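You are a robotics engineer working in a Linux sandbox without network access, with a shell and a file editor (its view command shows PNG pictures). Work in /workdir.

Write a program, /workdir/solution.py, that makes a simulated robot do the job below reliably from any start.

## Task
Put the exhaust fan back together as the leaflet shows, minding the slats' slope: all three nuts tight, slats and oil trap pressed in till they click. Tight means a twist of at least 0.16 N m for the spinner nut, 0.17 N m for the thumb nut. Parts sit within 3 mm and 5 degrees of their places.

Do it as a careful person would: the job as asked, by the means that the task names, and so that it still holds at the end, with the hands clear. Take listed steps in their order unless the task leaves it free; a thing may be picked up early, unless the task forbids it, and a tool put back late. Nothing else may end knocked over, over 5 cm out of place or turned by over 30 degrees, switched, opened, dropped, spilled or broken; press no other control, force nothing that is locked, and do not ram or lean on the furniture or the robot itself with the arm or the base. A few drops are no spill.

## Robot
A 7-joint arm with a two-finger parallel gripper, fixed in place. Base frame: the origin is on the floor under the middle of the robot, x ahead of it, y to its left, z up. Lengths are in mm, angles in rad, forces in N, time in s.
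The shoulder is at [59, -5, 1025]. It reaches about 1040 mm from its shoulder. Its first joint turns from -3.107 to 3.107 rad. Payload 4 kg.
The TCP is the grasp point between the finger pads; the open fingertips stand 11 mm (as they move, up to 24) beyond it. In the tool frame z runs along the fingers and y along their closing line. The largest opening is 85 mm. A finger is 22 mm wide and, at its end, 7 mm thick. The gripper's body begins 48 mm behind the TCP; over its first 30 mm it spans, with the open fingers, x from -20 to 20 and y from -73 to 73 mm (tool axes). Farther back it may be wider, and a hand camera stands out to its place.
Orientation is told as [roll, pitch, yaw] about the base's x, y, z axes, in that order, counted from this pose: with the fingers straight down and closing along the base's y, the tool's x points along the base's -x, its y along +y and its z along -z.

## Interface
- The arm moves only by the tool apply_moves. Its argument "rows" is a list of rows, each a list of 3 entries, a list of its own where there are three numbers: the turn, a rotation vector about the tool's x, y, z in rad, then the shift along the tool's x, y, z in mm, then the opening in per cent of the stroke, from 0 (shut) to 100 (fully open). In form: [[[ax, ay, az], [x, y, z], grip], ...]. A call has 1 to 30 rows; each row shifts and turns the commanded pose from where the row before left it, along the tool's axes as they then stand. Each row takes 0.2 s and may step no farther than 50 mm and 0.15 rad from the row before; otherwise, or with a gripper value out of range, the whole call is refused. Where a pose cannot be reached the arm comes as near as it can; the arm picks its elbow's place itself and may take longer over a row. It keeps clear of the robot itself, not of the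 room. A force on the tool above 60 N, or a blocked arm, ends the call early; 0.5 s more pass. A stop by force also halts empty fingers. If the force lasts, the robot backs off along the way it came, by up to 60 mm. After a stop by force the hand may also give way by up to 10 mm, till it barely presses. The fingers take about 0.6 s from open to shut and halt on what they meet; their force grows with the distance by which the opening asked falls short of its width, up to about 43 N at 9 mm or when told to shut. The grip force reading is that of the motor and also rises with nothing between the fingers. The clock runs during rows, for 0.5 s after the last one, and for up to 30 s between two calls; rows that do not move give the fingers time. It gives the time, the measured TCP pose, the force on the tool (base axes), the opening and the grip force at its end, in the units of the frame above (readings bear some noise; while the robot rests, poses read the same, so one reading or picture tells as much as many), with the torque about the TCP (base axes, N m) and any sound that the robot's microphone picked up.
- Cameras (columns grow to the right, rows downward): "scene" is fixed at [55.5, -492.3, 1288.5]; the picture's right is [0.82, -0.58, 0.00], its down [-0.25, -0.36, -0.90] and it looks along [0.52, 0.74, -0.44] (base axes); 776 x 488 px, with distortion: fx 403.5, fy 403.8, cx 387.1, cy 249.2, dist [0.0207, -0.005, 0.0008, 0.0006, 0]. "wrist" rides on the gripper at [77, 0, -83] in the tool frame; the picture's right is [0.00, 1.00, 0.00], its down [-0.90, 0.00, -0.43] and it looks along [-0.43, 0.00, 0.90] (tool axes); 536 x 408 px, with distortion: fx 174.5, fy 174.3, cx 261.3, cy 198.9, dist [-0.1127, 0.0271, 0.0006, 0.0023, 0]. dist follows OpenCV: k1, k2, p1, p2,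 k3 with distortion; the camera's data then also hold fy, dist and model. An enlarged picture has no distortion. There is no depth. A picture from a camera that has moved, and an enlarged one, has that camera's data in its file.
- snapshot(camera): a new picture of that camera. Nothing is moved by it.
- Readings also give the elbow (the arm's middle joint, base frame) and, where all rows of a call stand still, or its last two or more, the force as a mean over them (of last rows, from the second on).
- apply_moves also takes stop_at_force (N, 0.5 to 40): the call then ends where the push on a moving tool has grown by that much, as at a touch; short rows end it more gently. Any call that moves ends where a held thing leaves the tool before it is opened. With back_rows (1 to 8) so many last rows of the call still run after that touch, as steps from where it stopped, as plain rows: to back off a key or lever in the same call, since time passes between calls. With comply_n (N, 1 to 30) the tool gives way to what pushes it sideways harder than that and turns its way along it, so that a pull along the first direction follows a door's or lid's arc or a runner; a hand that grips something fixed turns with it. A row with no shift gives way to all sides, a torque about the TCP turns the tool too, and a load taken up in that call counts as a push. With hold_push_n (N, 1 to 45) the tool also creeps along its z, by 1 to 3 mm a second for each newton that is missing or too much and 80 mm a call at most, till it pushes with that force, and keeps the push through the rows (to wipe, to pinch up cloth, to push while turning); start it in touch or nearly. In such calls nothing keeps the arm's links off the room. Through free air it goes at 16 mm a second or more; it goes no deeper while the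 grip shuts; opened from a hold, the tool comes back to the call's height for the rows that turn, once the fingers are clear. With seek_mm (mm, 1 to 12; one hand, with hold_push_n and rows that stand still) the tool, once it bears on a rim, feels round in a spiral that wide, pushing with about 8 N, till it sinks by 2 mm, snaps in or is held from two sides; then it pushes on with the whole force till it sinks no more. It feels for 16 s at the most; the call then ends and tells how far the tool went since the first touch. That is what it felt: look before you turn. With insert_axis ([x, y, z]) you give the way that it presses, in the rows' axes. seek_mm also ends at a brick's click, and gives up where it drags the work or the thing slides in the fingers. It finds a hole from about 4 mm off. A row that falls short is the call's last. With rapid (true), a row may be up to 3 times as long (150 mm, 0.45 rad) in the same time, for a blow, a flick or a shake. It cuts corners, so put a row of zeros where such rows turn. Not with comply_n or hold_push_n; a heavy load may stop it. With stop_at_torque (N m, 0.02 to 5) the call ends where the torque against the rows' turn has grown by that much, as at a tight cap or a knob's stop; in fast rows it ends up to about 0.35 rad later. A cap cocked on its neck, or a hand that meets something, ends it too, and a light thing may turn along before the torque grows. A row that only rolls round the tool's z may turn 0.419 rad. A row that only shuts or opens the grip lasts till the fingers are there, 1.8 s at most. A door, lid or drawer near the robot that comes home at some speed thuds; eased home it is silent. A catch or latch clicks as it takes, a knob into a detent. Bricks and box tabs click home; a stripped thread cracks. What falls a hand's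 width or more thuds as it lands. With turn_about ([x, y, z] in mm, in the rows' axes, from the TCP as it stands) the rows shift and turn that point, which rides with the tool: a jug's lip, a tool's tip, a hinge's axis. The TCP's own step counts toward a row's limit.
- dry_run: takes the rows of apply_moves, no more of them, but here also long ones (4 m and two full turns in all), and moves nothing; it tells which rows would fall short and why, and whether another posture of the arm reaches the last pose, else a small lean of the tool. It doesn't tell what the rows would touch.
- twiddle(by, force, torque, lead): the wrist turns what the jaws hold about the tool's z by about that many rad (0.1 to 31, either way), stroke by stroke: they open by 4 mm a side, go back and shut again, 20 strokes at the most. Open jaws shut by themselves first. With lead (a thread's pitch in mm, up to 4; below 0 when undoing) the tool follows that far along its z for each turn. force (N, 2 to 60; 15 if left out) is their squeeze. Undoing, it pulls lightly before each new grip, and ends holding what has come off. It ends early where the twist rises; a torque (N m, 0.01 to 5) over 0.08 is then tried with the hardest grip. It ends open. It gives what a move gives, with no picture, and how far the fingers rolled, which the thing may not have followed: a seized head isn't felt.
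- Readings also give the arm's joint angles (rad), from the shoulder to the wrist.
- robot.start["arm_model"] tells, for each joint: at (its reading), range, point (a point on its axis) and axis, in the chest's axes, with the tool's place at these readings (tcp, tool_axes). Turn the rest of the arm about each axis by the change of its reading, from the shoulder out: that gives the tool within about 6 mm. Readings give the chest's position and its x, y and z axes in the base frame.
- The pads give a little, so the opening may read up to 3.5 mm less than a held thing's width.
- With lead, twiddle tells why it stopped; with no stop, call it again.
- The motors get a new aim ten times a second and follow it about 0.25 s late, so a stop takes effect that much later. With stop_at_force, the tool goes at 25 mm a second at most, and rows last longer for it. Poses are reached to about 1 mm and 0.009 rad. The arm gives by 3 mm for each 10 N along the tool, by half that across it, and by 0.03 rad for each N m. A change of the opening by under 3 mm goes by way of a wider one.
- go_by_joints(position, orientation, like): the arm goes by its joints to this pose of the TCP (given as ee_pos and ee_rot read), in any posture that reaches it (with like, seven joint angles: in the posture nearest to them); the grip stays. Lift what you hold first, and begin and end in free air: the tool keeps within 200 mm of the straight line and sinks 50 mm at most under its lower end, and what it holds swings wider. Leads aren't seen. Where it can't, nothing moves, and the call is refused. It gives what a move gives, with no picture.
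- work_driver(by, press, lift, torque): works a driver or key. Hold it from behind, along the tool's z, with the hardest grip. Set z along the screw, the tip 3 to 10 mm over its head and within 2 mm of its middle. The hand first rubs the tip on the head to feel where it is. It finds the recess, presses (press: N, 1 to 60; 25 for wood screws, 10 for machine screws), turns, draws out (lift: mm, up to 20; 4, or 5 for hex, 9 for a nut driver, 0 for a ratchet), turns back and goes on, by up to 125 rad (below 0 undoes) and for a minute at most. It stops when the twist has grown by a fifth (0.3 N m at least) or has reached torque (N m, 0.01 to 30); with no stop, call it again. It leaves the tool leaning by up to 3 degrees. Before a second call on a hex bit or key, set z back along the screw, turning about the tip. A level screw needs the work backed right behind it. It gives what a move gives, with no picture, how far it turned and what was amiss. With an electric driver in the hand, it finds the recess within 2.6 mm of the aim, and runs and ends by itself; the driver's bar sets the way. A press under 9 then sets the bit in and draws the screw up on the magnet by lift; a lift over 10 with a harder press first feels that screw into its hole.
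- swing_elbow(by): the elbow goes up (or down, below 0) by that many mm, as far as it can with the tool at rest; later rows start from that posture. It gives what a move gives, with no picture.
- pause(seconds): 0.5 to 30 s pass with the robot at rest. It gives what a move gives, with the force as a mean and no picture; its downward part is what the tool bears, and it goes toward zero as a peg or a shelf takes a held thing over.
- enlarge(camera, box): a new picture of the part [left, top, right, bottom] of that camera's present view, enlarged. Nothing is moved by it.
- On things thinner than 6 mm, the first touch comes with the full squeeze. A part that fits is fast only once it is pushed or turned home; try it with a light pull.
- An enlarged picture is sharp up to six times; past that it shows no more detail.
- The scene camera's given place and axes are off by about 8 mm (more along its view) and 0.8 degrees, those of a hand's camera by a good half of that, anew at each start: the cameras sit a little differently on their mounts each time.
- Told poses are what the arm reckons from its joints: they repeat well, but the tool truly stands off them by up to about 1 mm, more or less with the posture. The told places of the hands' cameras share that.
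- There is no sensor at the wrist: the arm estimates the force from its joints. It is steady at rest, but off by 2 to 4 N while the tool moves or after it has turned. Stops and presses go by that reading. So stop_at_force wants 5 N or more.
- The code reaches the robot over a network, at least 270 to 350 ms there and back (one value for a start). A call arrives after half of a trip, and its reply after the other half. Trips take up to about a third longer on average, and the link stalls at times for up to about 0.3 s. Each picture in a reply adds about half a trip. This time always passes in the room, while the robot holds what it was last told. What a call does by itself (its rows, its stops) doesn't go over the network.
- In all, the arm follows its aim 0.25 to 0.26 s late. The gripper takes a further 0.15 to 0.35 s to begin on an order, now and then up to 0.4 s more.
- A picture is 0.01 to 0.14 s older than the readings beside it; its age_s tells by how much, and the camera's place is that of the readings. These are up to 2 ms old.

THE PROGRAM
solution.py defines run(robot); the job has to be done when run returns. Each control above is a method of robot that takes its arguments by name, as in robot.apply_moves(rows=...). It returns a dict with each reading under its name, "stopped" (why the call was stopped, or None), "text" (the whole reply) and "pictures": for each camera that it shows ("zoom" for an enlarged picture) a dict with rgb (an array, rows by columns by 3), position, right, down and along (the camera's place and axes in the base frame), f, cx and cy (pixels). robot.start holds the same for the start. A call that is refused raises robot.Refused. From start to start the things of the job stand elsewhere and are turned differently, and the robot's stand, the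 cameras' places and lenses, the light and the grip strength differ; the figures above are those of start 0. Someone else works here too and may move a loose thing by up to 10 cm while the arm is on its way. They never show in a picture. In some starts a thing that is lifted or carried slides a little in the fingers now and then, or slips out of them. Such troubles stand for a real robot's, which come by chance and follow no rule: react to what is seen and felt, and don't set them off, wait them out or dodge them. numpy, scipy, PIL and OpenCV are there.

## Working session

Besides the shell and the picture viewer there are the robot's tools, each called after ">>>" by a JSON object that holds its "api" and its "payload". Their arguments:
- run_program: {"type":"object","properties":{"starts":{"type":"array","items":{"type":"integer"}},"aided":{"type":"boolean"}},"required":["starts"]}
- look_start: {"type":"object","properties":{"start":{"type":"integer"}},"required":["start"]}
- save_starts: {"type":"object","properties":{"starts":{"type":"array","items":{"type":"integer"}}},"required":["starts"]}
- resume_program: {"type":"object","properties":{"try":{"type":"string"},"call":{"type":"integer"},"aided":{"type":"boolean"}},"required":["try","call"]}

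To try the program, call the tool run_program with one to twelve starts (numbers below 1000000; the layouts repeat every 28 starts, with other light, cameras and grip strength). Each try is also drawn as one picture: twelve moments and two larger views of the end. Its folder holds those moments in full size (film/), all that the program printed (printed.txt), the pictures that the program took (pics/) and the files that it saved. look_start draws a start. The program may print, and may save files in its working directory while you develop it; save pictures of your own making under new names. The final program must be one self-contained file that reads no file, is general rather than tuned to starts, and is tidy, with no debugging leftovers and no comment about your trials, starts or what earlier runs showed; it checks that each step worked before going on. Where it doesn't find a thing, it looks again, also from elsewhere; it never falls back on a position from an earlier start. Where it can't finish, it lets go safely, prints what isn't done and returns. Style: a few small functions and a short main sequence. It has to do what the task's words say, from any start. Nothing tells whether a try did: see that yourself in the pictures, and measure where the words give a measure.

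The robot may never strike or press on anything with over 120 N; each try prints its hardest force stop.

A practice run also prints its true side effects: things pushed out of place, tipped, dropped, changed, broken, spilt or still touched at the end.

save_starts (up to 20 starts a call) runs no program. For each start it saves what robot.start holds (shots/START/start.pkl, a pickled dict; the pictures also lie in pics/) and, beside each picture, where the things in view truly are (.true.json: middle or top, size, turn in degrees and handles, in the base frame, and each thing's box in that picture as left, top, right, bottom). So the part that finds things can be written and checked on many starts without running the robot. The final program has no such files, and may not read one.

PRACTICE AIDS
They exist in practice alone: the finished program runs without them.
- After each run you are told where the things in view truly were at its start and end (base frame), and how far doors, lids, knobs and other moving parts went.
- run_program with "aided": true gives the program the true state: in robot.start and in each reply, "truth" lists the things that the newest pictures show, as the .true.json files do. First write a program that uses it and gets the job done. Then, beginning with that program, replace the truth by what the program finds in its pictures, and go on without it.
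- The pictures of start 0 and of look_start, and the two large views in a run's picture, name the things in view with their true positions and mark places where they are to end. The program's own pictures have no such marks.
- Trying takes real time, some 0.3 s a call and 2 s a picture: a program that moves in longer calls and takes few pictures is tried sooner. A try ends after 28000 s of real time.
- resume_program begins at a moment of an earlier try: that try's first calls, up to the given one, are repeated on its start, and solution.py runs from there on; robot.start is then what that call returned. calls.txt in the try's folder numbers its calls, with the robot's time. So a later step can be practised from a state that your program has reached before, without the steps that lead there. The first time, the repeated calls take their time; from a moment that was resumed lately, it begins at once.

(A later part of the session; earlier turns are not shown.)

```bash
cd /workdir && wc -l src/*.py dev/*.py && cat src/g_job.py
```

```text
    67 src/a_geom.py
   122 src/b_arm.py
   101 src/c_shapes.py
    50 src/d_parts.py
   242 src/e_eye.py
    97 src/f_plan.py
   511 src/g_job.py
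    68 dev/base.py
    34 dev/cal0.py
    57 dev/devlib.py
    40 dev/dims.py
    37 dev/e1.py
    35 dev/e2.py
    39 dev/e3.py
    20 dev/e4.py
    13 dev/e5.py
    46 dev/e6.py
    32 dev/e7.py
    44 dev/e8.py
    13 dev/ed.py
    10 dev/hand.py
    13 dev/idstat.py
     7 dev/lay.py
    61 dev/meas.py
    25 dev/meas2.py
    17 dev/mk.py
    13 dev/mont.py
    80 dev/off.py
    10 dev/ov.py
    15 dev/plan_map.py
     8 dev/strokes.py
    21 dev/t_id.py
    28 dev/t_plan.py
    16 dev/t_scan.py
    21 dev/tight.py
   100 dev/trace.py
  2113 total


# ---------------------------------------------------------------- finding things

CARRY, DOUBTFUL = 200.0, 0.55


class Bench:
    """What is known of the work: the housing's pose, the loose and the fitted parts, the grip on the part in the
    hand and that part's former pose, and places that have been cleared (pose, half width)."""

    def __init__(self, robot):
        self.arm = Arm(robot)
        self.eye = Eye(self.arm)
        self.fan = self.held = self.source = None
        self.loose = {step.shape: [] for step in STEPS}
        self.fitted, self.clearings, self.surveys = [], [], 0

    @property
    def table(self):
        return self.fan[2, 3]

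    def assembly(self):
        return [(HOUSING, self.fan)] + [(shape, self.fan @ seat) for shape, seat in self.fitted]

    def free_seats(self, step):
        return [seat for seat in step.seats if all(seat is not taken for _, taken in self.fitted)]

    def obstacles(self):
        return self.assembly() + [(step.shape, pose) for step in STEPS for score, pose in
                                  distinct(step.shape, self.loose[step.shape], len(self.free_seats(step)))
                                  if score >= DOUBTFUL]

    def travel(self, tool):
        self.arm.travel(tool, self.table + CARRY)

    def views(self, point, height, half, slants=((0, 0),), yaw=0.0, screens=()):
        """Pictures of the point, one from each slant."""
        views = []
        for tool in self.eye.vantages(point, height, slants, yaw):
            self.arm.travel(tool, tool[2, 3] if self.fan is None else self.table + CARRY - 30)
            views.append(self.eye.look(point, half, screens))
        return views


def find_housing(bench):
    """Finds the housing, and calibrates the hand camera's mount and colours on it."""
    bench.arm.untwist(SHOULDER[2] + 80)
    for ahead in (0.15, 0.7, -0.4, 1.2, -0.9):
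        point = apply(shift(*SHOULDER) @ turn(z=ahead), [590, 0, -285])
        rough = [pair for view in bench.views(point, 480, 300) for pair in sightings(HOUSING, view, point[2])]
        for _, pose in distinct(HOUSING, rough, count=1):
            views = [view for yaw, ahead, left in ((-1.5, 0.45, 0), (0, 0, 0.5), (1.5, 0.45, 0)) for view in
                     bench.views(apply(pose, [0, 0, FLANGE]), 240, 145, [(ahead, left), (-ahead, -left)], yaw)]
            for reaches in ((16, 12, 8, 6, 4, 3), (3, 2, 1, 0.5, 0.5)):
                pose = best([refine(HOUSING, pose @ turn(z=k * pi / 2), views, [9, 9, 9, 0, 0, 0.1], reaches[:2])
                             for k in range(4)])[1]
                score, pose = refine(HOUSING, pose, views, [9, 9, 9, 0, 0, 0.1], reaches, [5, 5, 5, 0.02, 0.02, 0.02])
            if score > 0.75:
                white = np.median([view.colours(view.pixels(apply(pose, HOUSING.core))[None]) for view in views],
                                  axis=(0, 1, 2))
                bench.fan, bench.eye.white = pose, white / white[1]
                return
            bench.eye.mount = bench.eye.told
    raise Trouble("the housing is not to be seen")


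def survey(bench):
    """Looks over the table round the housing, each time from other places, and notes where parts seem to lie."""
    middle = shift(*place(bench.fan)) @ turn(z=bearing(place(bench.fan)))
    forward, left = ((0, 0), (50, 110), (-50, -110))[bench.surveys % 3]
    bench.surveys += 1
    views = [view for x, side in ((100, -1), (-160, 1)) for y in range(-440, 441, 220)
             for view in bench.views(apply(middle, [x + forward, side * y + left, 0]), 420, 205)]
    fan = block(105, 105, 0, FLANGE + 40 * (len(bench.fitted) > 4)).at(bench.fan)
    for step in STEPS:
        shape, count = step.shape, len(bench.free_seats(step))
        found = [(score, pose) for view in views if count for score, pose in sightings(shape, view, bench.table)
                 if not fan.hides(apply(pose, [shape.middle]), place(view.camera))[0]]
        bench.loose[shape] = distinct(shape, found, count + 2, distance=25)


def inspect(bench, shape, rough):
    """Looks closely, from both sides, where a part was sighted; gives its pose, or None, and the views."""
    point = apply(rough, shape.middle)
    across = 0.0 if shape.rounded or shape is FRAME else np.arctan2(rough[1, 0], rough[0, 0]) - bearing(point)
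    slant = apply(turn(z=across), [0.2, 0.45, 0] if shape is TRAP else [0, 0.35, 0])[:2]
    views = bench.views(point, 270, shape.field + 15, [slant, -slant], screens=bench.assembly())
    found = identify(shape, views, bench.table) if views else []
    found.sort(key=lambda pair: norm(apply(pair[1], shape.middle) - point))
    if not found:
        return None, views
    unseen = [(score, pose) for score, pose in bench.loose[shape]
              if all(norm(apply(pose, shape.middle) - apply(other, shape.middle)) > 25 for _, other in found)]
    bench.loose[shape] = found[1:] + unseen
    pose = found[0][1]
    return raised(pose, max(0.0, bench.table - apply(pose, shape.hull)[:, 2].min())), views


def locate(bench, shape):
    """The pose of a loose part of this shape, upright ones first, and the views that show it."""
    for again in (True, True, True, False):
        while bench.loose[shape]:
            bench.loose[shape].sort(key=lambda pair: pair[0] + 0.2 * pair[1][2, 2])
            pose, views = inspect(bench, shape, bench.loose[shape].pop()[1])
            if pose is not None and shape.rounded and pose[2, 2] < 0.999:
                pose = pose @ turn(z=np.arctan2(pose[2, 1], pose[2, 0]))
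            if pose is not None:
                return pose, views
        if again:
            survey(bench)
    raise Lost(f"no {shape.name} is to be seen")


def fit_fan(shape, guess, views, reaches):
    """Measures the fan's pose by the edges of the housing, its pocket or the frame; gives a score with it."""
    offset = shift(z=FLANGE + 0.4) if shape is FRAME else np.eye(4)
    spread = [reaches[0], reaches[0], 0.1, 0, 0, reaches[0] * (0.001 if shape is POCKET else 0.01)]
    score, pose = refine(shape, guess @ offset, views, spread, reaches)
    return score, pose @ inv(offset)


def track(bench, step):
    """Corrects the fan's pose by a look at the step's landmarks, past the part in the hand."""
    scores = []
    for shape in step.landmarks:
        screens = [pair for pair in bench.assembly()[1:] if pair[0] is not shape]
        screens.append((step.shape, bench.arm.pose @ inv(bench.held.tool)))
        y, half, reach = (POCKET_Y, 45, 2) if shape is POCKET else (0, 130, 3)
        view = bench.eye.look(apply(bench.fan, [0, y, FLANGE]), half, screens)
        score, pose = fit_fan(shape, bench.fan, [view], (reach, 2, 1, 0.5, 0.5))
        scores.append(score)
        if score > 0.4:
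            bench.fan = pose
    if max(scores) <= 0.4:
        raise Trouble("the housing is not where it was")


def find_fan(bench, step):
    """Measures the fan's pose from above, and searches round its last place if it has been moved."""
    framed = any(shape is FRAME for shape, _ in bench.fitted)
    shapes = [FRAME] if framed else [HOUSING, FRAME] if step.shape is FRAME else [HOUSING]
    screens = [pair for pair in bench.assembly() if pair[0] in (THUMB_NUT, SLAT)]
    for height, half in ((240, 145), (400, 260), (240, 145)):
        views = bench.views(apply(bench.fan, [0, 0, FLANGE]), height, half, [(0, 0.3), (0, -0.3)], screens=screens)
        guesses = [bench.fan]
        for view in views if half > 200 else []:
            for _, pose in distinct(shapes[0], sightings(shapes[0], view, bench.table + FLANGE * framed), count=2):
                x, y, _, _, _, yaw = difference(pose, bench.fan)
                guesses.append(nudged(bench.fan, [x, y, 0, 0, 0, wrap(4 * yaw) / 4]))
        score, pose = best([fit_fan(shape, guess, views, (8, 6, 4, 3, 2, 1, 0.5, 0.5)[first:])
                            for shape in shapes for guess in guesses for first in (0, 4)])
        if score > 0.5:
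            bench.fan = pose
        if score > 0.58 and half < 200:
            return
    if score < 0.5:
        raise Trouble("the housing is not to be seen")


def height_over(bench, step, seat):
    """Looks the fan over; gives how high over this seat a part is seen, or None if there is none."""
    find_fan(bench, step)
    seated = bench.fan @ seat
    views = bench.views(apply(seated, step.shape.middle), 220, step.shape.field + 10, [(0, -0.4), (0, 0.4)],
                        screens=[pair for pair in bench.assembly() if pair[0] in (HOUSING, FRAME, SLAT)])
    score, pose = best([refine(step.shape, raised(seated, rise), views, [0.7, 0.7, 2, 0.01, 0.01, 0.003])
                        for rise in np.arange(0, step.depth + 3, 3)])
    tint = np.mean([sample(view.coloured(step.shape), view.pixels(apply(pose, step.shape.core))[None]) for view in views])
    return pose[2, 3] - seated[2, 3] if score > 0.45 and tint > 0.4 else None


# ---------------------------------------------------------------- handling

def arrival(bench, shape, grip, pose, depth=20.0, slack=0.0):
    """The pose, turned if the part is round, at which this grip can lower it from that depth above; or None.
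    The hand may have to let go that slack short of it."""
    poses = [pose @ turn(z=yaw) for yaw in (YAWS if shape.rounded else [0])]
    for pose in sorted(poses, key=lambda pose: abs(spin(pose @ grip.tool))):
        tool = pose @ grip.tool
        if (tool[2, 2] < -0.5 and reachable(tool) and reachable(raised(tool, depth + 10))
                and clearance(raised(tool, slack), grip.width + 5, bench.obstacles(), bench.table) > -0.5):
            return pose
    return None


def fitting_grip(bench, step, seats, pose, views=()):
    """A grip that takes the part from this pose right into one of the seats, and that seat; or None."""
    grips = free_grips(step.shape, pose, views, bench.obstacles(), bench.table)
    for seat in sorted(seats, key=lambda seat: -norm(place(bench.fan @ seat) - SHOULDER)):
        for grip in grips[:40]:
            if grip.width > 5 and arrival(bench, step.shape, grip, bench.fan @ seat, step.depth, step.slack) is not None:
                return grip, seat
    return None


def resting_places(bench, shape):
    """Upright poses for the part inside the cleared places, those at an easy reach first."""
    poses = []
    for clearing, half in bench.clearings:
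        options = [shift(x * half, y * half) @ turn(z=yaw) for x in (-0.5, 0, 0.5) for y in (-0.5, 0, 0.5)
                   for yaw in YAWS[:1 if shape.rounded else None:3]]
        poses += [clearing @ option for option in options if abs(apply(option, shape.hull)[:, :2]).max() < half]
    return sorted(poses, key=lambda pose: abs(norm((place(pose) - SHOULDER)[:2]) - 560))


def turning_grip(bench, step, seats, pose, views):
    """A grip with which the part can be stood up where a fitting grip can be taken, and that pose."""
    shape = step.shape
    rests = [pose @ turn(z=yaw) for yaw in (pi / 2, -pi / 2)] if shape is FRAME else resting_places(bench, shape)
    for grip in free_grips(shape, pose, views, bench.obstacles(), bench.table)[:20]:
        for rest in rests:
            rest = arrival(bench, shape, grip, rest)
            if rest is not None and fitting_grip(bench, step, seats, rest):
                return grip, rest
    raise Trouble(f"the {shape.name} can't be gripped where it lies")


def look_in_hand(bench, shape, pose):
    """A picture of the held part, with the tool frame for its base."""
    view = bench.eye.look(apply(bench.arm.pose @ pose, shape.middle), 0.85 * shape.field)
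    view.tool = np.eye(4)
    return [view]


def mind_slip(bench, shape):
    """Looks how the part sits in the fingers now, and allows for how it has slid."""
    if bench.arm.opening < bench.held.width - 5:
        bench.held = None
        raise Trouble(f"the {shape.name} has slipped out of the fingers")
    pose, roll = inv(bench.held.tool), 0.01 * (not shape.rounded)
    views = look_in_hand(bench, shape, pose)
    score, kept = refine(shape, pose, views, [0.5, 1, 0.03, roll, 0.002, roll], (1, 0.5, 0.3))
    tilt = 0.08 * (shape not in NUTS)
    slid = [refine(shape, slip @ kept, views, [3, 0.5, 3, roll, tilt, roll], (4, 3, 2, 1, 0.5, 0.3))
            for slip in (np.eye(4), shift(z=3), shift(z=6), turn(y=tilt), turn(y=-tilt))]
    score, pose = best([(score + 0.08, kept), *slid])
    if score < 0.3:
        raise Trouble(f"the {shape.name} sits askew in the fingers")
    bench.held = bench.held._replace(tool=inv(pose))


def pick(bench, shape, pose, views, grip):
    arm = bench.arm
    arm.width = grip.width + grip.spare
    bench.travel(pose @ grip.tool @ shift(z=-40))
    view = bench.eye.look(apply(pose, shape.middle), shape.field, bench.assembly())
    if len(view.visible(shape, pose)) > 20 and refine(shape, pose, [view], [1, 1, 1, 0, 0, 0.01])[0] < 0.4:
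        raise Trouble(f"the {shape.name} is no longer where it was")
    pose = refine(shape, pose, [*views, view], [1, 1, 1, 0, 0, 0.01 * (not shape.rounded)])[1]
    tool = pose @ grip.tool
    blocked = arm.feel(tool @ shift(z=-12), 20, step=5)
    if shape is WASHER and not blocked:
        arm.feel(tool @ shift(z=10), 8, step=1.5)
        sunk = place(inv(tool) @ arm.pose)[2] + fingertip(arm.opening) - fingertip(grip.width)
        arm.follow([tool @ shift(z=sunk - 0.2)])
    elif not blocked:
        arm.feel(tool, 15)
    if place(inv(tool) @ arm.pose)[2] < -2.5:
        raise Trouble(f"the fingers don't get down round the {shape.name}")
    arm.jaws(0)
    if not max(0.3, grip.width - 4) < arm.opening < grip.width + 3:
        raise Trouble(f"the fingers missed the {shape.name}")
    views, roll = look_in_hand(bench, shape, inv(arm.pose) @ pose), 0.03 * (not shape.rounded)
    held = refine(shape, inv(arm.pose) @ pose, views, [0.5, 1, 0.05, roll, 0.003, roll], (2, 1, 0.5, 0.3))[1]
    bench.held = grip._replace(tool=inv(held))
    if pose[2, 2] > 0.999 and shape in (ROTOR, FRAME):
        bench.clearings.append((pose, 100 if shape is FRAME else 45))
    arm.move(raised(arm.pose, 30), step=8)


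def release(bench, back=40):
    """Opens the fingers and draws them back."""
    bench.arm.jaws(min(STROKE, bench.arm.opening + (bench.held.spare if bench.held else 8)))
    bench.held = None
    bench.arm.move(bench.arm.pose @ shift(z=-back), step=10)


def put_down(bench, pose):
    tool = pose @ bench.held.tool
    bench.travel(raised(tool, 15))
    bench.arm.feel(raised(tool, -1.5), 10)
    release(bench)


def fetch(bench, step, seats):
    """Picks a part up so that it can go into one of the seats; gives that seat."""
    for _ in range(3):
        pose, views = locate(bench, step.shape)
        bench.source = pose
        choice = fitting_grip(bench, step, seats, pose, views)
        grip, goal = choice or turning_grip(bench, step, seats, pose, views)
        pick(bench, step.shape, pose, views, grip)
        if choice:
            return goal
        put_down(bench, goal)
        bench.loose[step.shape].append((1.0, goal))
    raise Trouble(f"the {step.shape.name} won't stand up")


def line_up(bench, step, seat):
    """Brings the held part just over its seat, by sight; gives the tool's pose for the seated part."""
    def seated():
        pose = arrival(bench, step.shape, bench.held, bench.fan @ seat, step.depth - 6, step.slack + 2)
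        if pose is None:
            raise Trouble(f"the {step.shape.name} can't be fitted as it is held")
        return pose @ bench.held.tool

    bench.travel(raised(seated(), step.depth + 14))
    mind_slip(bench, step.shape)
    track(bench, step)
    tool = seated()
    bench.arm.move(raised(tool, step.depth + 3), step=4, within=0.45)
    return tool


def insert(bench, step, seat):
    """Lowers the held part into its seat, feeling for the way in if it meets a rim."""
    arm = bench.arm
    for _ in range(3):
        tool = line_up(bench, step, seat)
        short = next((rise for rise in range(step.slack) if clearance(
            raised(tool, rise), bench.held.width + 8, bench.assembly(), bench.table) > 1.5), step.slack) + step.thread
        entered = max(step.depth - 3, short + 1.7)
        arm.sounds = ""
        arm.feel(raised(tool, max(step.depth - 8, short - 3)), 10, step=1.5)
        if arm.pose[2, 3] - tool[2, 3] > entered:
            arm.follow([], rest=5, hold_push_n=8, seek_mm=3, insert_axis=(-arm.pose[2, :3]).tolist())
            tool = raised(arm.pose, tool[2, 3] - arm.pose[2, 3])
        if short < arm.pose[2, 3] - tool[2, 3] < entered and not step.thread:
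            arm.feel(raised(tool, short - 3), 15)
        if arm.pose[2, 3] - tool[2, 3] < short + 1.7 or not lift_off(arm, raised(tool, step.depth + 10)):
            return
    raise Trouble(f"the {step.shape.name} doesn't go in")


def lift_off(arm, goal):
    """Lifts the held part to the goal. If the fan holds on to it, goes back down and tells so by False."""
    pressed = arm.pose
    arm.follow([raised(pressed, 1)])
    if arm.feel(goal, 8, step=1.5):
        arm.follow(way(arm.aim, pressed, 1.5))
        return False
    return True


# ---------------------------------------------------------------- fastening

FIRM, PITCH = 0.55, 1.0


def swing(nut, grip, sides=(-1, 1), margin=0.0):
    """How far to these sides the tool can go round the nut's axis with this grip."""
    for yaw in np.arange(0.1, 2.45, 0.1):
        if not all(reachable(nut @ turn(z=side * yaw) @ grip.tool, margin) for side in sides):
            return yaw - 0.1
    return 2.4


def orbit(arm, nut, grip, end, rest=1):
    """Takes the tool round the nut's axis to that yaw, rising and sinking with the thread. Only a pure roll may go
    in long rows, so an upright tool makes up its height in the last one."""
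    start = lean_and_yaw(inv(nut) @ arm.aim @ inv(grip.tool))[1]
    upright = grip.tool[2, 2] < -0.9999 and norm(place(grip.tool)[:2]) < 0.3
    yaws = np.linspace(start, end, int(abs(end - start) / (0.3 if upright else 0.1)) + 2)[1:]
    poses = [nut @ shift(z=yaw * PITCH / (2 * pi)) @ turn(z=yaw) @ grip.tool for yaw in yaws]
    if upright:
        poses = [arm.aim @ turn(z=start - yaw) for yaw in yaws] + poses[-1:]
    arm.follow(poses, rest)


def start_thread(bench):
    """Turns the nut that is still held, and pressed on its thread, back and then on; lets go of it."""
    nut = bench.arm.aim @ inv(bench.held.tool)
    nut = shift(*place(nut)) @ turn(z=lean_and_yaw(nut)[1])
    grip = bench.held._replace(tool=inv(nut) @ bench.arm.aim)
    for side in (1, -1):
        orbit(bench.arm, nut, grip, side * min(swing(nut, grip, [side]), 1.6))
    release(bench, 0)


def tighten(arm, nut, grip):
    """Turns the nut on in short steps with the hardest grip, till its ribs force the fingers apart or it bears
    a twist of FIRM; tells whether it came to that."""
    orbit(arm, nut, grip, 0.5)
    arm.jaws(0)
    if arm.opening < grip.width - 4:
        raise Trouble("the nut is not between the fingers")
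    least = arm.opening
    for yaw in np.arange(0.44, -0.55, -0.06):
        orbit(arm, nut, grip, yaw, rest=2)
        least = min(least, arm.opening)
        if arm.torque > FIRM or (least < grip.width - 0.7 and arm.opening > least + 1.05):
            return True
    return False


def screw(bench, step, seat):
    """Runs a nut down with a light grip, which slips once the nut is snug, and then tightens it."""
    arm, centre = bench.arm, place(bench.fan @ seat)
    if bench.held:
        start_thread(bench)
    nut = shift(*centre) @ turn(z=bearing(centre))
    options = [(swing(nut, grip, margin=28 if grip.cost else 5), grip) for grip in GRIPS[step.shape][::len(YAWS)]]
    limit, grip = max(options, key=lambda pair: pair[0] - 0.5 * pair[1].cost)
    limit, arm.width = max(limit, 0.5), grip.width + grip.spare
    if norm(place(arm.pose) - centre) > 60:
        bench.travel(raised(nut @ grip.tool, 30))
    arm.move(nut @ grip.tool, step=10, within=0.7)
    for turns in (6.3, 0.6, 0.6, 0.6, 1.5, 1.5, 1.5):
        for _ in range(round(turns * pi / limit)):
            orbit(arm, nut, grip, limit)
            arm.jaws(grip.width - 3.5)
            orbit(arm, nut, grip, -limit)
            arm.jaws(grip.width + grip.spare)
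        if tighten(arm, nut, grip):
            return release(bench)
        arm.jaws(grip.width + grip.spare)
    raise Trouble(f"the {step.shape.name} doesn't get tight")


def press(bench, step, seat):
    """Presses on the part with shut fingers till it clicks, unless it has clicked already."""
    arm = bench.arm
    if bench.held:
        release(bench)
    if "snap" in arm.sounds:
        return
    top = raised(bench.fan @ seat, 2 * step.shape.middle[2])
    tools = [shift(*place(top)) @ pinch(0, (8 * bool(lean), 0, 11 * np.sin(lean)), bearing(place(top)), lean).tool
             for lean in np.arange(0, 0.75, 0.1)]
    tool = next((tool for tool in tools if reachable(raised(tool, 20))), tools[-1])
    arm.jaws(0)
    arm.move(raised(tool, 25))
    for depth in (3, 7, 11):
        arm.feel(raised(tool, -depth), 35)
        if "snap" in arm.sounds:
            break
    arm.move(raised(tool, 30), step=10)





# ---------------------------------------------------------------- the job

# A part goes down by depth from where it first meets the fan. It may be let go slack short of its seat;
# a nut goes the last of the way on its thread.
Step = namedtuple("Step", "shape seats depth slack thread landmarks fasten")
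STEPS = [Step(SPACER, [shift(z=33.7)], 50, 25, 0, [HOUSING], None),
         Step(ROTOR, [shift(z=43.7)], 40, 0, 0, [HOUSING], None),
         Step(WASHER, [shift(z=69.7)], 14, 5, 0, [HOUSING], None),
         Step(SPINNER, [shift(z=73.7)], 10, 0, 7, [HOUSING], screw),
         Step(FRAME, [shift(z=84.4)], 27, 0, 0, [HOUSING], None),
         Step(THUMB_NUT, [shift(*stud, 100.3) for stud in STUDS], 11, 0, 6.8, [FRAME], screw),
         Step(SLAT, [shift(0, y, 92.4) for y in SLOTS], 8, 0, 0, [FRAME], press),
         Step(TRAP, [shift(0, POCKET_Y, 49.3)], 35, 22, 0, [FRAME, POCKET], press)]


def free_hand(bench):
    """Lays a part that is still held back where it came from, and draws the hand back."""
    if bench.held and bench.arm.opening > 1:
        put_down(bench, bench.source)
    else:
        release(bench)





def install(bench, step):
    """Fits a part into one of the step's free seats and looks whether it sits; tries again after a trouble."""
    seat = bench.source = None
    for _ in range(6):
        try:
            bench.arm.untwist(SHOULDER[2] + 80)
            if seat is None or height_over(bench, step, seat) is None:
                seat = fetch(bench, step, bench.free_seats(step))
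                insert(bench, step, seat)
            if step.fasten:
                step.fasten(bench, step, seat)
            elif bench.held:
                release(bench)
            height = height_over(bench, step, seat)
            if height is None or height > 2:
                raise Trouble(f"the {step.shape.name} is not seen in its place")
            return bench.fitted.append((step.shape, seat))
        except Trouble as trouble:
            print(f"Trouble: {trouble}.")
            with suppress(Trouble):
                free_hand(bench)
            if bench.source is not None:
                bench.loose[step.shape].append((DOUBTFUL, bench.source))
    raise Trouble(f"the {step.shape.name} could not be fitted")


def run(robot):
    bench = Bench(robot)
    try:
        find_housing(bench)
        for step in STEPS:
            while bench.free_seats(step):
                install(bench, step)
        print("The fan is together.")
    except (Trouble, Lost, robot.Refused) as trouble:
        undone = ", ".join(f"{len(bench.free_seats(step))} {step.shape.name}" for step in STEPS if bench.free_seats(step))
        print(f"Stopped: {trouble}. Not fitted: {undone}.")
    with suppress(Trouble, robot.Refused):
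        if bench.held:
            free_hand(bench)
        bench.arm.move(raised(bench.arm.pose, 100))
```

```bash
cd /workdir && cat src/a_geom.py src/b_arm.py src/f_plan.py
```

```text
"""Puts the exhaust fan together in the order of its leaflet.

Poses are 4 x 4 matrices in the base frame; lengths are in mm, angles in rad.
"""
from collections import namedtuple
from contextlib import suppress
from functools import cache

import cv2
import numpy as np
from numpy import pi
from numpy.linalg import inv, norm
from scipy.spatial.transform import Rotation


class Trouble(Exception):
    """A step did not go as it should."""


class Lost(Exception):
    """A part is nowhere to be found."""


# ---------------------------------------------------------------- geometry

def shift(x=0.0, y=0.0, z=0.0):
    pose = np.eye(4)
    pose[:3, 3] = x, y, z
    return pose


def turn(x=0.0, y=0.0, z=0.0):
    pose = np.eye(4)
    pose[:3, :3] = cv2.Rodrigues(np.array([x, y, z], float))[0]
    return pose


def rotvec(pose):
    return Rotation.from_matrix(pose[:3, :3]).as_rotvec()


def place(pose):
    return pose[:3, 3]


def apply(pose, points):
    return np.asarray(points) @ pose[:3, :3].T + place(pose)


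def raised(pose, by):
    return shift(z=by) @ pose


def wrap(angle):
    return (angle + pi) % (2 * pi) - pi


def lean_and_yaw(pose):
    """Splits an orientation into a turn about the vertical and, after it, a lean off the vertical."""
    x, y, z = pose[:3, 2]
    lean = np.array([-y, x, 0]) * np.arctan2(np.hypot(x, y), z) / max(np.hypot(x, y), 1e-9)
    level = turn(*-lean) @ pose
    return lean, np.arctan2(level[1, 0], level[0, 0])


DOWN = turn(x=pi)



# ---------------------------------------------------------------- the arm

SHOULDER = np.array([60.0, 0.0, 1025.0])
UPPER_ARM, FOREARM, HAND = 420.7, 314.4, 309.5
REACH, STROKE = 730.0, 85.0


def fingertip(opening):
    """How far the fingertips stand beyond the TCP."""
    return np.sqrt(57.15 ** 2 - (opening / 2 - 5.5) ** 2) - 32.9


def bearing(point):
    return np.arctan2(point[1] - SHOULDER[1], point[0] - SHOULDER[0])


def spin(tool):
    """The tool's turn away from the middle of the last joint's range."""
    return wrap(lean_and_yaw(tool @ DOWN)[1] - bearing(place(tool)))


def reachable(tool, margin=0.0):
    """Whether the arm, elbow up, gets to this pose with some room left in every joint."""
    wrist = apply(tool, [0, 0, -HAND])
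    span = norm(wrist - SHOULDER)
    ahead = apply(turn(z=-bearing(place(tool))), wrist - SHOULDER)[0]
    if not 260 < span < REACH - margin or ahead < 130 or abs(spin(tool)) > 2.5:
        return False
    elbow = np.arccos((span ** 2 - UPPER_ARM ** 2 - FOREARM ** 2) / (2 * UPPER_ARM * FOREARM))
    pitch = (np.arccos((wrist[2] - SHOULDER[2]) / span)
             + np.arctan2(UPPER_ARM * np.sin(elbow), FOREARM + UPPER_ARM * np.cos(elbow)))
    x, y, z = (inv(turn(z=bearing(wrist)) @ turn(y=pitch)) @ tool)[:3, 2]
    return pitch - elbow > 0.15 and 0.25 < np.arccos(z) < 1.97 and abs(np.arctan2(y, x)) < 1.5


def within_reach(tool):
    """The pose, drawn in toward the robot as far as the arm's length asks."""
    x, y, z = apply(tool, [0, 0, -HAND]) - SHOULDER
    excess = max(0.0, 1 - np.sqrt((REACH + 3) ** 2 - z ** 2) / np.hypot(x, y))
    return shift(-x * excess, -y * excess) @ tool


def way(start, end, step):
    """Poses along a straight line, turning the way round that the last joint allows."""
    (lean0, yaw0), (lean1, _) = lean_and_yaw(start @ DOWN), lean_and_yaw(end @ DOWN)
    swing = spin(end) - spin(start) + bearing(place(end)) - bearing(place(start))
    path = place(end) - place(start)
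    count = int(max(norm(path) / step, np.hypot(swing, norm(lean1 - lean0)) / 0.12)) + 1
    return [within_reach(shift(*place(start) + s * path) @ turn(*lean0 + s * (lean1 - lean0))
                         @ turn(z=yaw0 + s * swing) @ DOWN) for s in np.arange(1, count + 1) / count]


class Arm:
    """Moves the tool. Keeps the pose that it is aimed at, the last readings and the sounds heard."""

    def __init__(self, robot):
        self.robot, self.width, self.sounds = robot, robot.start["opening"], ""
        self.read(robot.start)

    def read(self, reply, aim=None):
        roll, pitch, yaw = reply["ee_rot"]
        self.pose = shift(*reply["ee_pos"]) @ turn(z=yaw) @ turn(y=pitch) @ turn(x=roll) @ turn(y=pi)
        self.aim = self.pose if aim is None or reply["stopped"] or "out of reach" in reply["text"] else aim
        self.opening, self.joints = reply["opening"], reply["joint angles"]
        self.force, self.torque = reply["wrist_force"], reply["torque"][2]
        self.sounds += str(reply.get("heard", ""))
        return reply["stopped"]

    def follow(self, poses, rest=2, **options):
        """Goes through the poses, one a row, and rests; gives the reason if it was stopped.
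        The robot rounds the rows, so each makes up for what the one before has left."""
        poses = [*poses] + [None] * rest
        grip = float(np.clip(100 * self.width / STROKE, 0, 100))
        for first in range(0, len(poses), 30):
            aim, rows = self.aim, []
            for pose in poses[first:first + 30]:
                step = np.eye(4) if pose is None else inv(aim) @ pose
                rows.append([rotvec(step).round(3).tolist(), place(step).round(1).tolist(), grip])
                aim = aim @ shift(*rows[-1][1]) @ turn(*rows[-1][0])
            stopped = self.read(self.robot.apply_moves(rows=rows, **options), None if "seek_mm" in options else aim)
            if stopped:
                return stopped
        return None

    def move(self, *goals, step=30, within=4.0):
        """Goes through free air by way of the goals."""
        for _ in range(3):
            poses = [self.aim]
            for goal in goals:
                poses += way(poses[-1], goal, step)
            stopped = self.follow(poses[1:])
            goals, miss = goals[-1:], norm(difference(self.pose, poses[-1]) * [1, 1, 0.3, 30, 30, 100])
            if stopped or miss > 40 or norm(self.force) > 18:
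                raise Trouble(f"the arm was held up: {stopped or 'it falls short or presses on something'}")
            self.aim = self.pose
            if miss < within:
                return

    def feel(self, goal, force, step=2.5):
        """Goes slowly to the goal, or till it pushes with that force; tells whether it was stopped."""
        return bool(self.follow(way(self.aim, goal, step), rest=3, stop_at_force=force))

    def travel(self, goal, height):
        """Up to the height, across, and down to the goal."""
        self.move(*[raised(pose, height - pose[2, 3]) for pose in (self.pose, goal) if pose[2, 3] < height], goal)

    def untwist(self, height):
        """Brings the elbow back over the hand if the arm has wound itself up."""
        if self.joints[1] < 0 or self.joints[5] < 0 or max(abs(self.joints[2]), abs(self.joints[4]) - 0.4) > 1.3:
            ahead = bearing(place(self.pose))
            self.move(raised(self.pose, max(0.0, height - self.pose[2, 3])))
            position = apply(shift(*SHOULDER[:2]) @ turn(z=ahead), [420, 0, height]).tolist()
            self.read(self.robot.go_by_joints(position=position, orientation=[0, 0, float(wrap(ahead + pi))],
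                                              like=[float(ahead), 0.3, 0, 1.5, 0, 1.3, 0]))

    def jaws(self, width):
        self.width = width
        self.follow([], rest=3)




# ---------------------------------------------------------------- choosing a grip

Grip = namedtuple("Grip", "tool width spare cost")
UPPER_HAND = [block(32, 26, -125, -68, x=72, gap=8), block(64, 48, -260, -140, x=16, gap=12)]
YAWS = np.arange(24) * pi / 12


def pinch(width, tip, yaw, lean=0.0, spare=12.0, cost=0.0):
    """A grip in the part's frame, turned by yaw: the fingertips are at tip, and the tool leans about its closing
    line. The fingers come in wider by spare."""
    tool = turn(z=yaw) @ shift(*tip) @ turn(y=-lean) @ DOWN @ shift(z=-fingertip(width))
    return Grip(tool, width, spare, cost + 2 * abs(lean))


def either_way(grips):
    return grips + [grip._replace(tool=grip.tool @ turn(z=pi), cost=grip.cost + 0.1) for grip in grips]


def round_grips(width, low, most_lean, offset=5.0):
    """Grips from all sides, with the lowest corner of a fingertip that high over the part's foot."""
    return [pinch(width, (offset * min(1, 4 * lean), 0, low + 11 * np.sin(lean)), yaw, lean)
            for lean in np.arange(0, most_lean, 0.1) for yaw in YAWS]


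def slat_grips():
    """Along the middle block with the tips clear of the blade, across that block, or on the blade itself."""
    grips = [pinch(19.5, (0, 0, 27), 0, lean, spare=7, cost=0.6) for lean in (0, -0.15, 0.15, -0.3, 0.3)]
    for lean in np.arange(-0.6, 0.8, 0.15):
        y = -3 + 18 * min(lean, 0)
        z = 21.3 + 0.93 * y + 10.2 * np.cos(lean) - 11 * np.sin(lean)
        grips.append(pinch(12, (y, 0, z), pi / 2, lean)._replace(cost=3 * abs(lean - 0.3)))
    for x in (-20, 20):
        grips.append(Grip(shift(x, 0, 18.2) @ turn(x=0.75 - pi / 2) @ pinch(2.2, (0, 0, 2), 0).tool, 2.2, 6, 3))
    return either_way(grips)


GRIPS = {
    SPACER: round_grips(22, 2.0, 1.05),
    ROTOR: round_grips(36, 16, 0.55),
    WASHER: round_grips(25.5, 0.3, 0.75, offset=6),
    SPINNER: round_grips(31, 3.0, 1.05),
    FRAME: either_way([pinch(width, (0, 105 - width / 2, 2.5 + 11 * abs(np.sin(lean))), yaw, lean, 9, cost)
                       for width, yaw, cost in ((27, pi / 2, 0), (27, -pi / 2, 0), (22, 0, 0), (22, pi, 0.3))
                       for lean in np.arange(-0.4, 0.45, 0.1)]),
    THUMB_NUT: round_grips(24.5, 3.0, 1.05),
    SLAT: slat_grips(),
    TRAP: either_way([pinch(width, (5 * np.sin(lean), 0, 39.5 - 5 * np.cos(lean)), yaw + flip, lean, spare, cost)
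                      for width, yaw, spare, cost in ((56, pi / 2, 14, 1), (27, 0, 10, 0))
                      for flip in (0, pi) for lean in np.arange(0, 0.95, 0.1)]),
}


def clearance(tool, opening, obstacles, table):
    """The least distance from the hand to the obstacles, each (shape, pose), and from its body to the table."""
    hand = gripper(round(opening)) + UPPER_HAND
    outline = np.concatenate([solid.edges[:, 0] for solid in hand])
    gaps = [apply(tool, outline[outline[:, 2] < -10])[:, 2].min() - table - 8]
    for shape, pose in obstacles:
        between = inv(pose) @ tool
        points = apply(between, outline)
        points = points[norm(points - shape.middle, axis=1) < shape.radius + 40]
        if len(points):
            hull = apply(inv(between), shape.hull)
            gaps += [solid.distance(points).min() for solid in shape.solids]
            gaps += [solid.distance(hull).min() for solid in hand]
    return min(gaps)


def unevenness(shape, pose, grip, views):
    """How much the views show of edges, such as a tray's rim, right under the fingers."""
    inner, tip = grip.width / 2, fingertip(grip.width)
    points = apply(pose @ grip.tool, [(x, side * (inner + y), tip) for side in (-1, 1) for x in np.linspace(-11, 11, 9)
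                                      for y in np.linspace(3, 9 + grip.spare / 2, 6)])
    points = points[points[:, 2] < apply(pose, shape.hull)[:, 2].min() + 14]
    strengths = [0.0]
    for view in views if len(points) else []:
        seen = points[~shape.hides(pose, points, place(view.camera), margin=2.0)]
        if len(seen):
            strengths.append(np.mean(norm(sample(view.grain, view.pixels(seen)[None])[0], axis=1) ** 2))
    return sum(strengths) / max(len(views), 1)


def free_grips(shape, pose, views, obstacles, table):
    """Yields the grips that the arm can take on the part as it lies, the best first."""
    rated = []
    for grip in GRIPS[shape]:
        tool, wide = pose @ grip.tool, (grip.width + grip.spare) / 2 + 7.5
        corners = apply(tool, [(x, y, fingertip(grip.width)) for x in (-11, 11) for y in (-wide, wide)])
        if (tool[2, 2] < -0.5 and corners[:, 2].min() > apply(pose, shape.hull)[:, 2].min() - 0.5
                and reachable(tool) and reachable(raised(tool, 25))):
            gap = clearance(tool, grip.width + grip.spare, obstacles, table)
            if gap > 1:
                rated.append((grip.cost + 0.1 * abs(spin(tool)) + 3 * (1 + tool[2, 2]) + 2 / min(gap, 8)
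                              + 8 * shape.rounded * abs(tool[2, 1]) + 12 * unevenness(shape, pose, grip, views), grip))
    return [grip for _, grip in sorted(rated, key=lambda pair: pair[0])]
```

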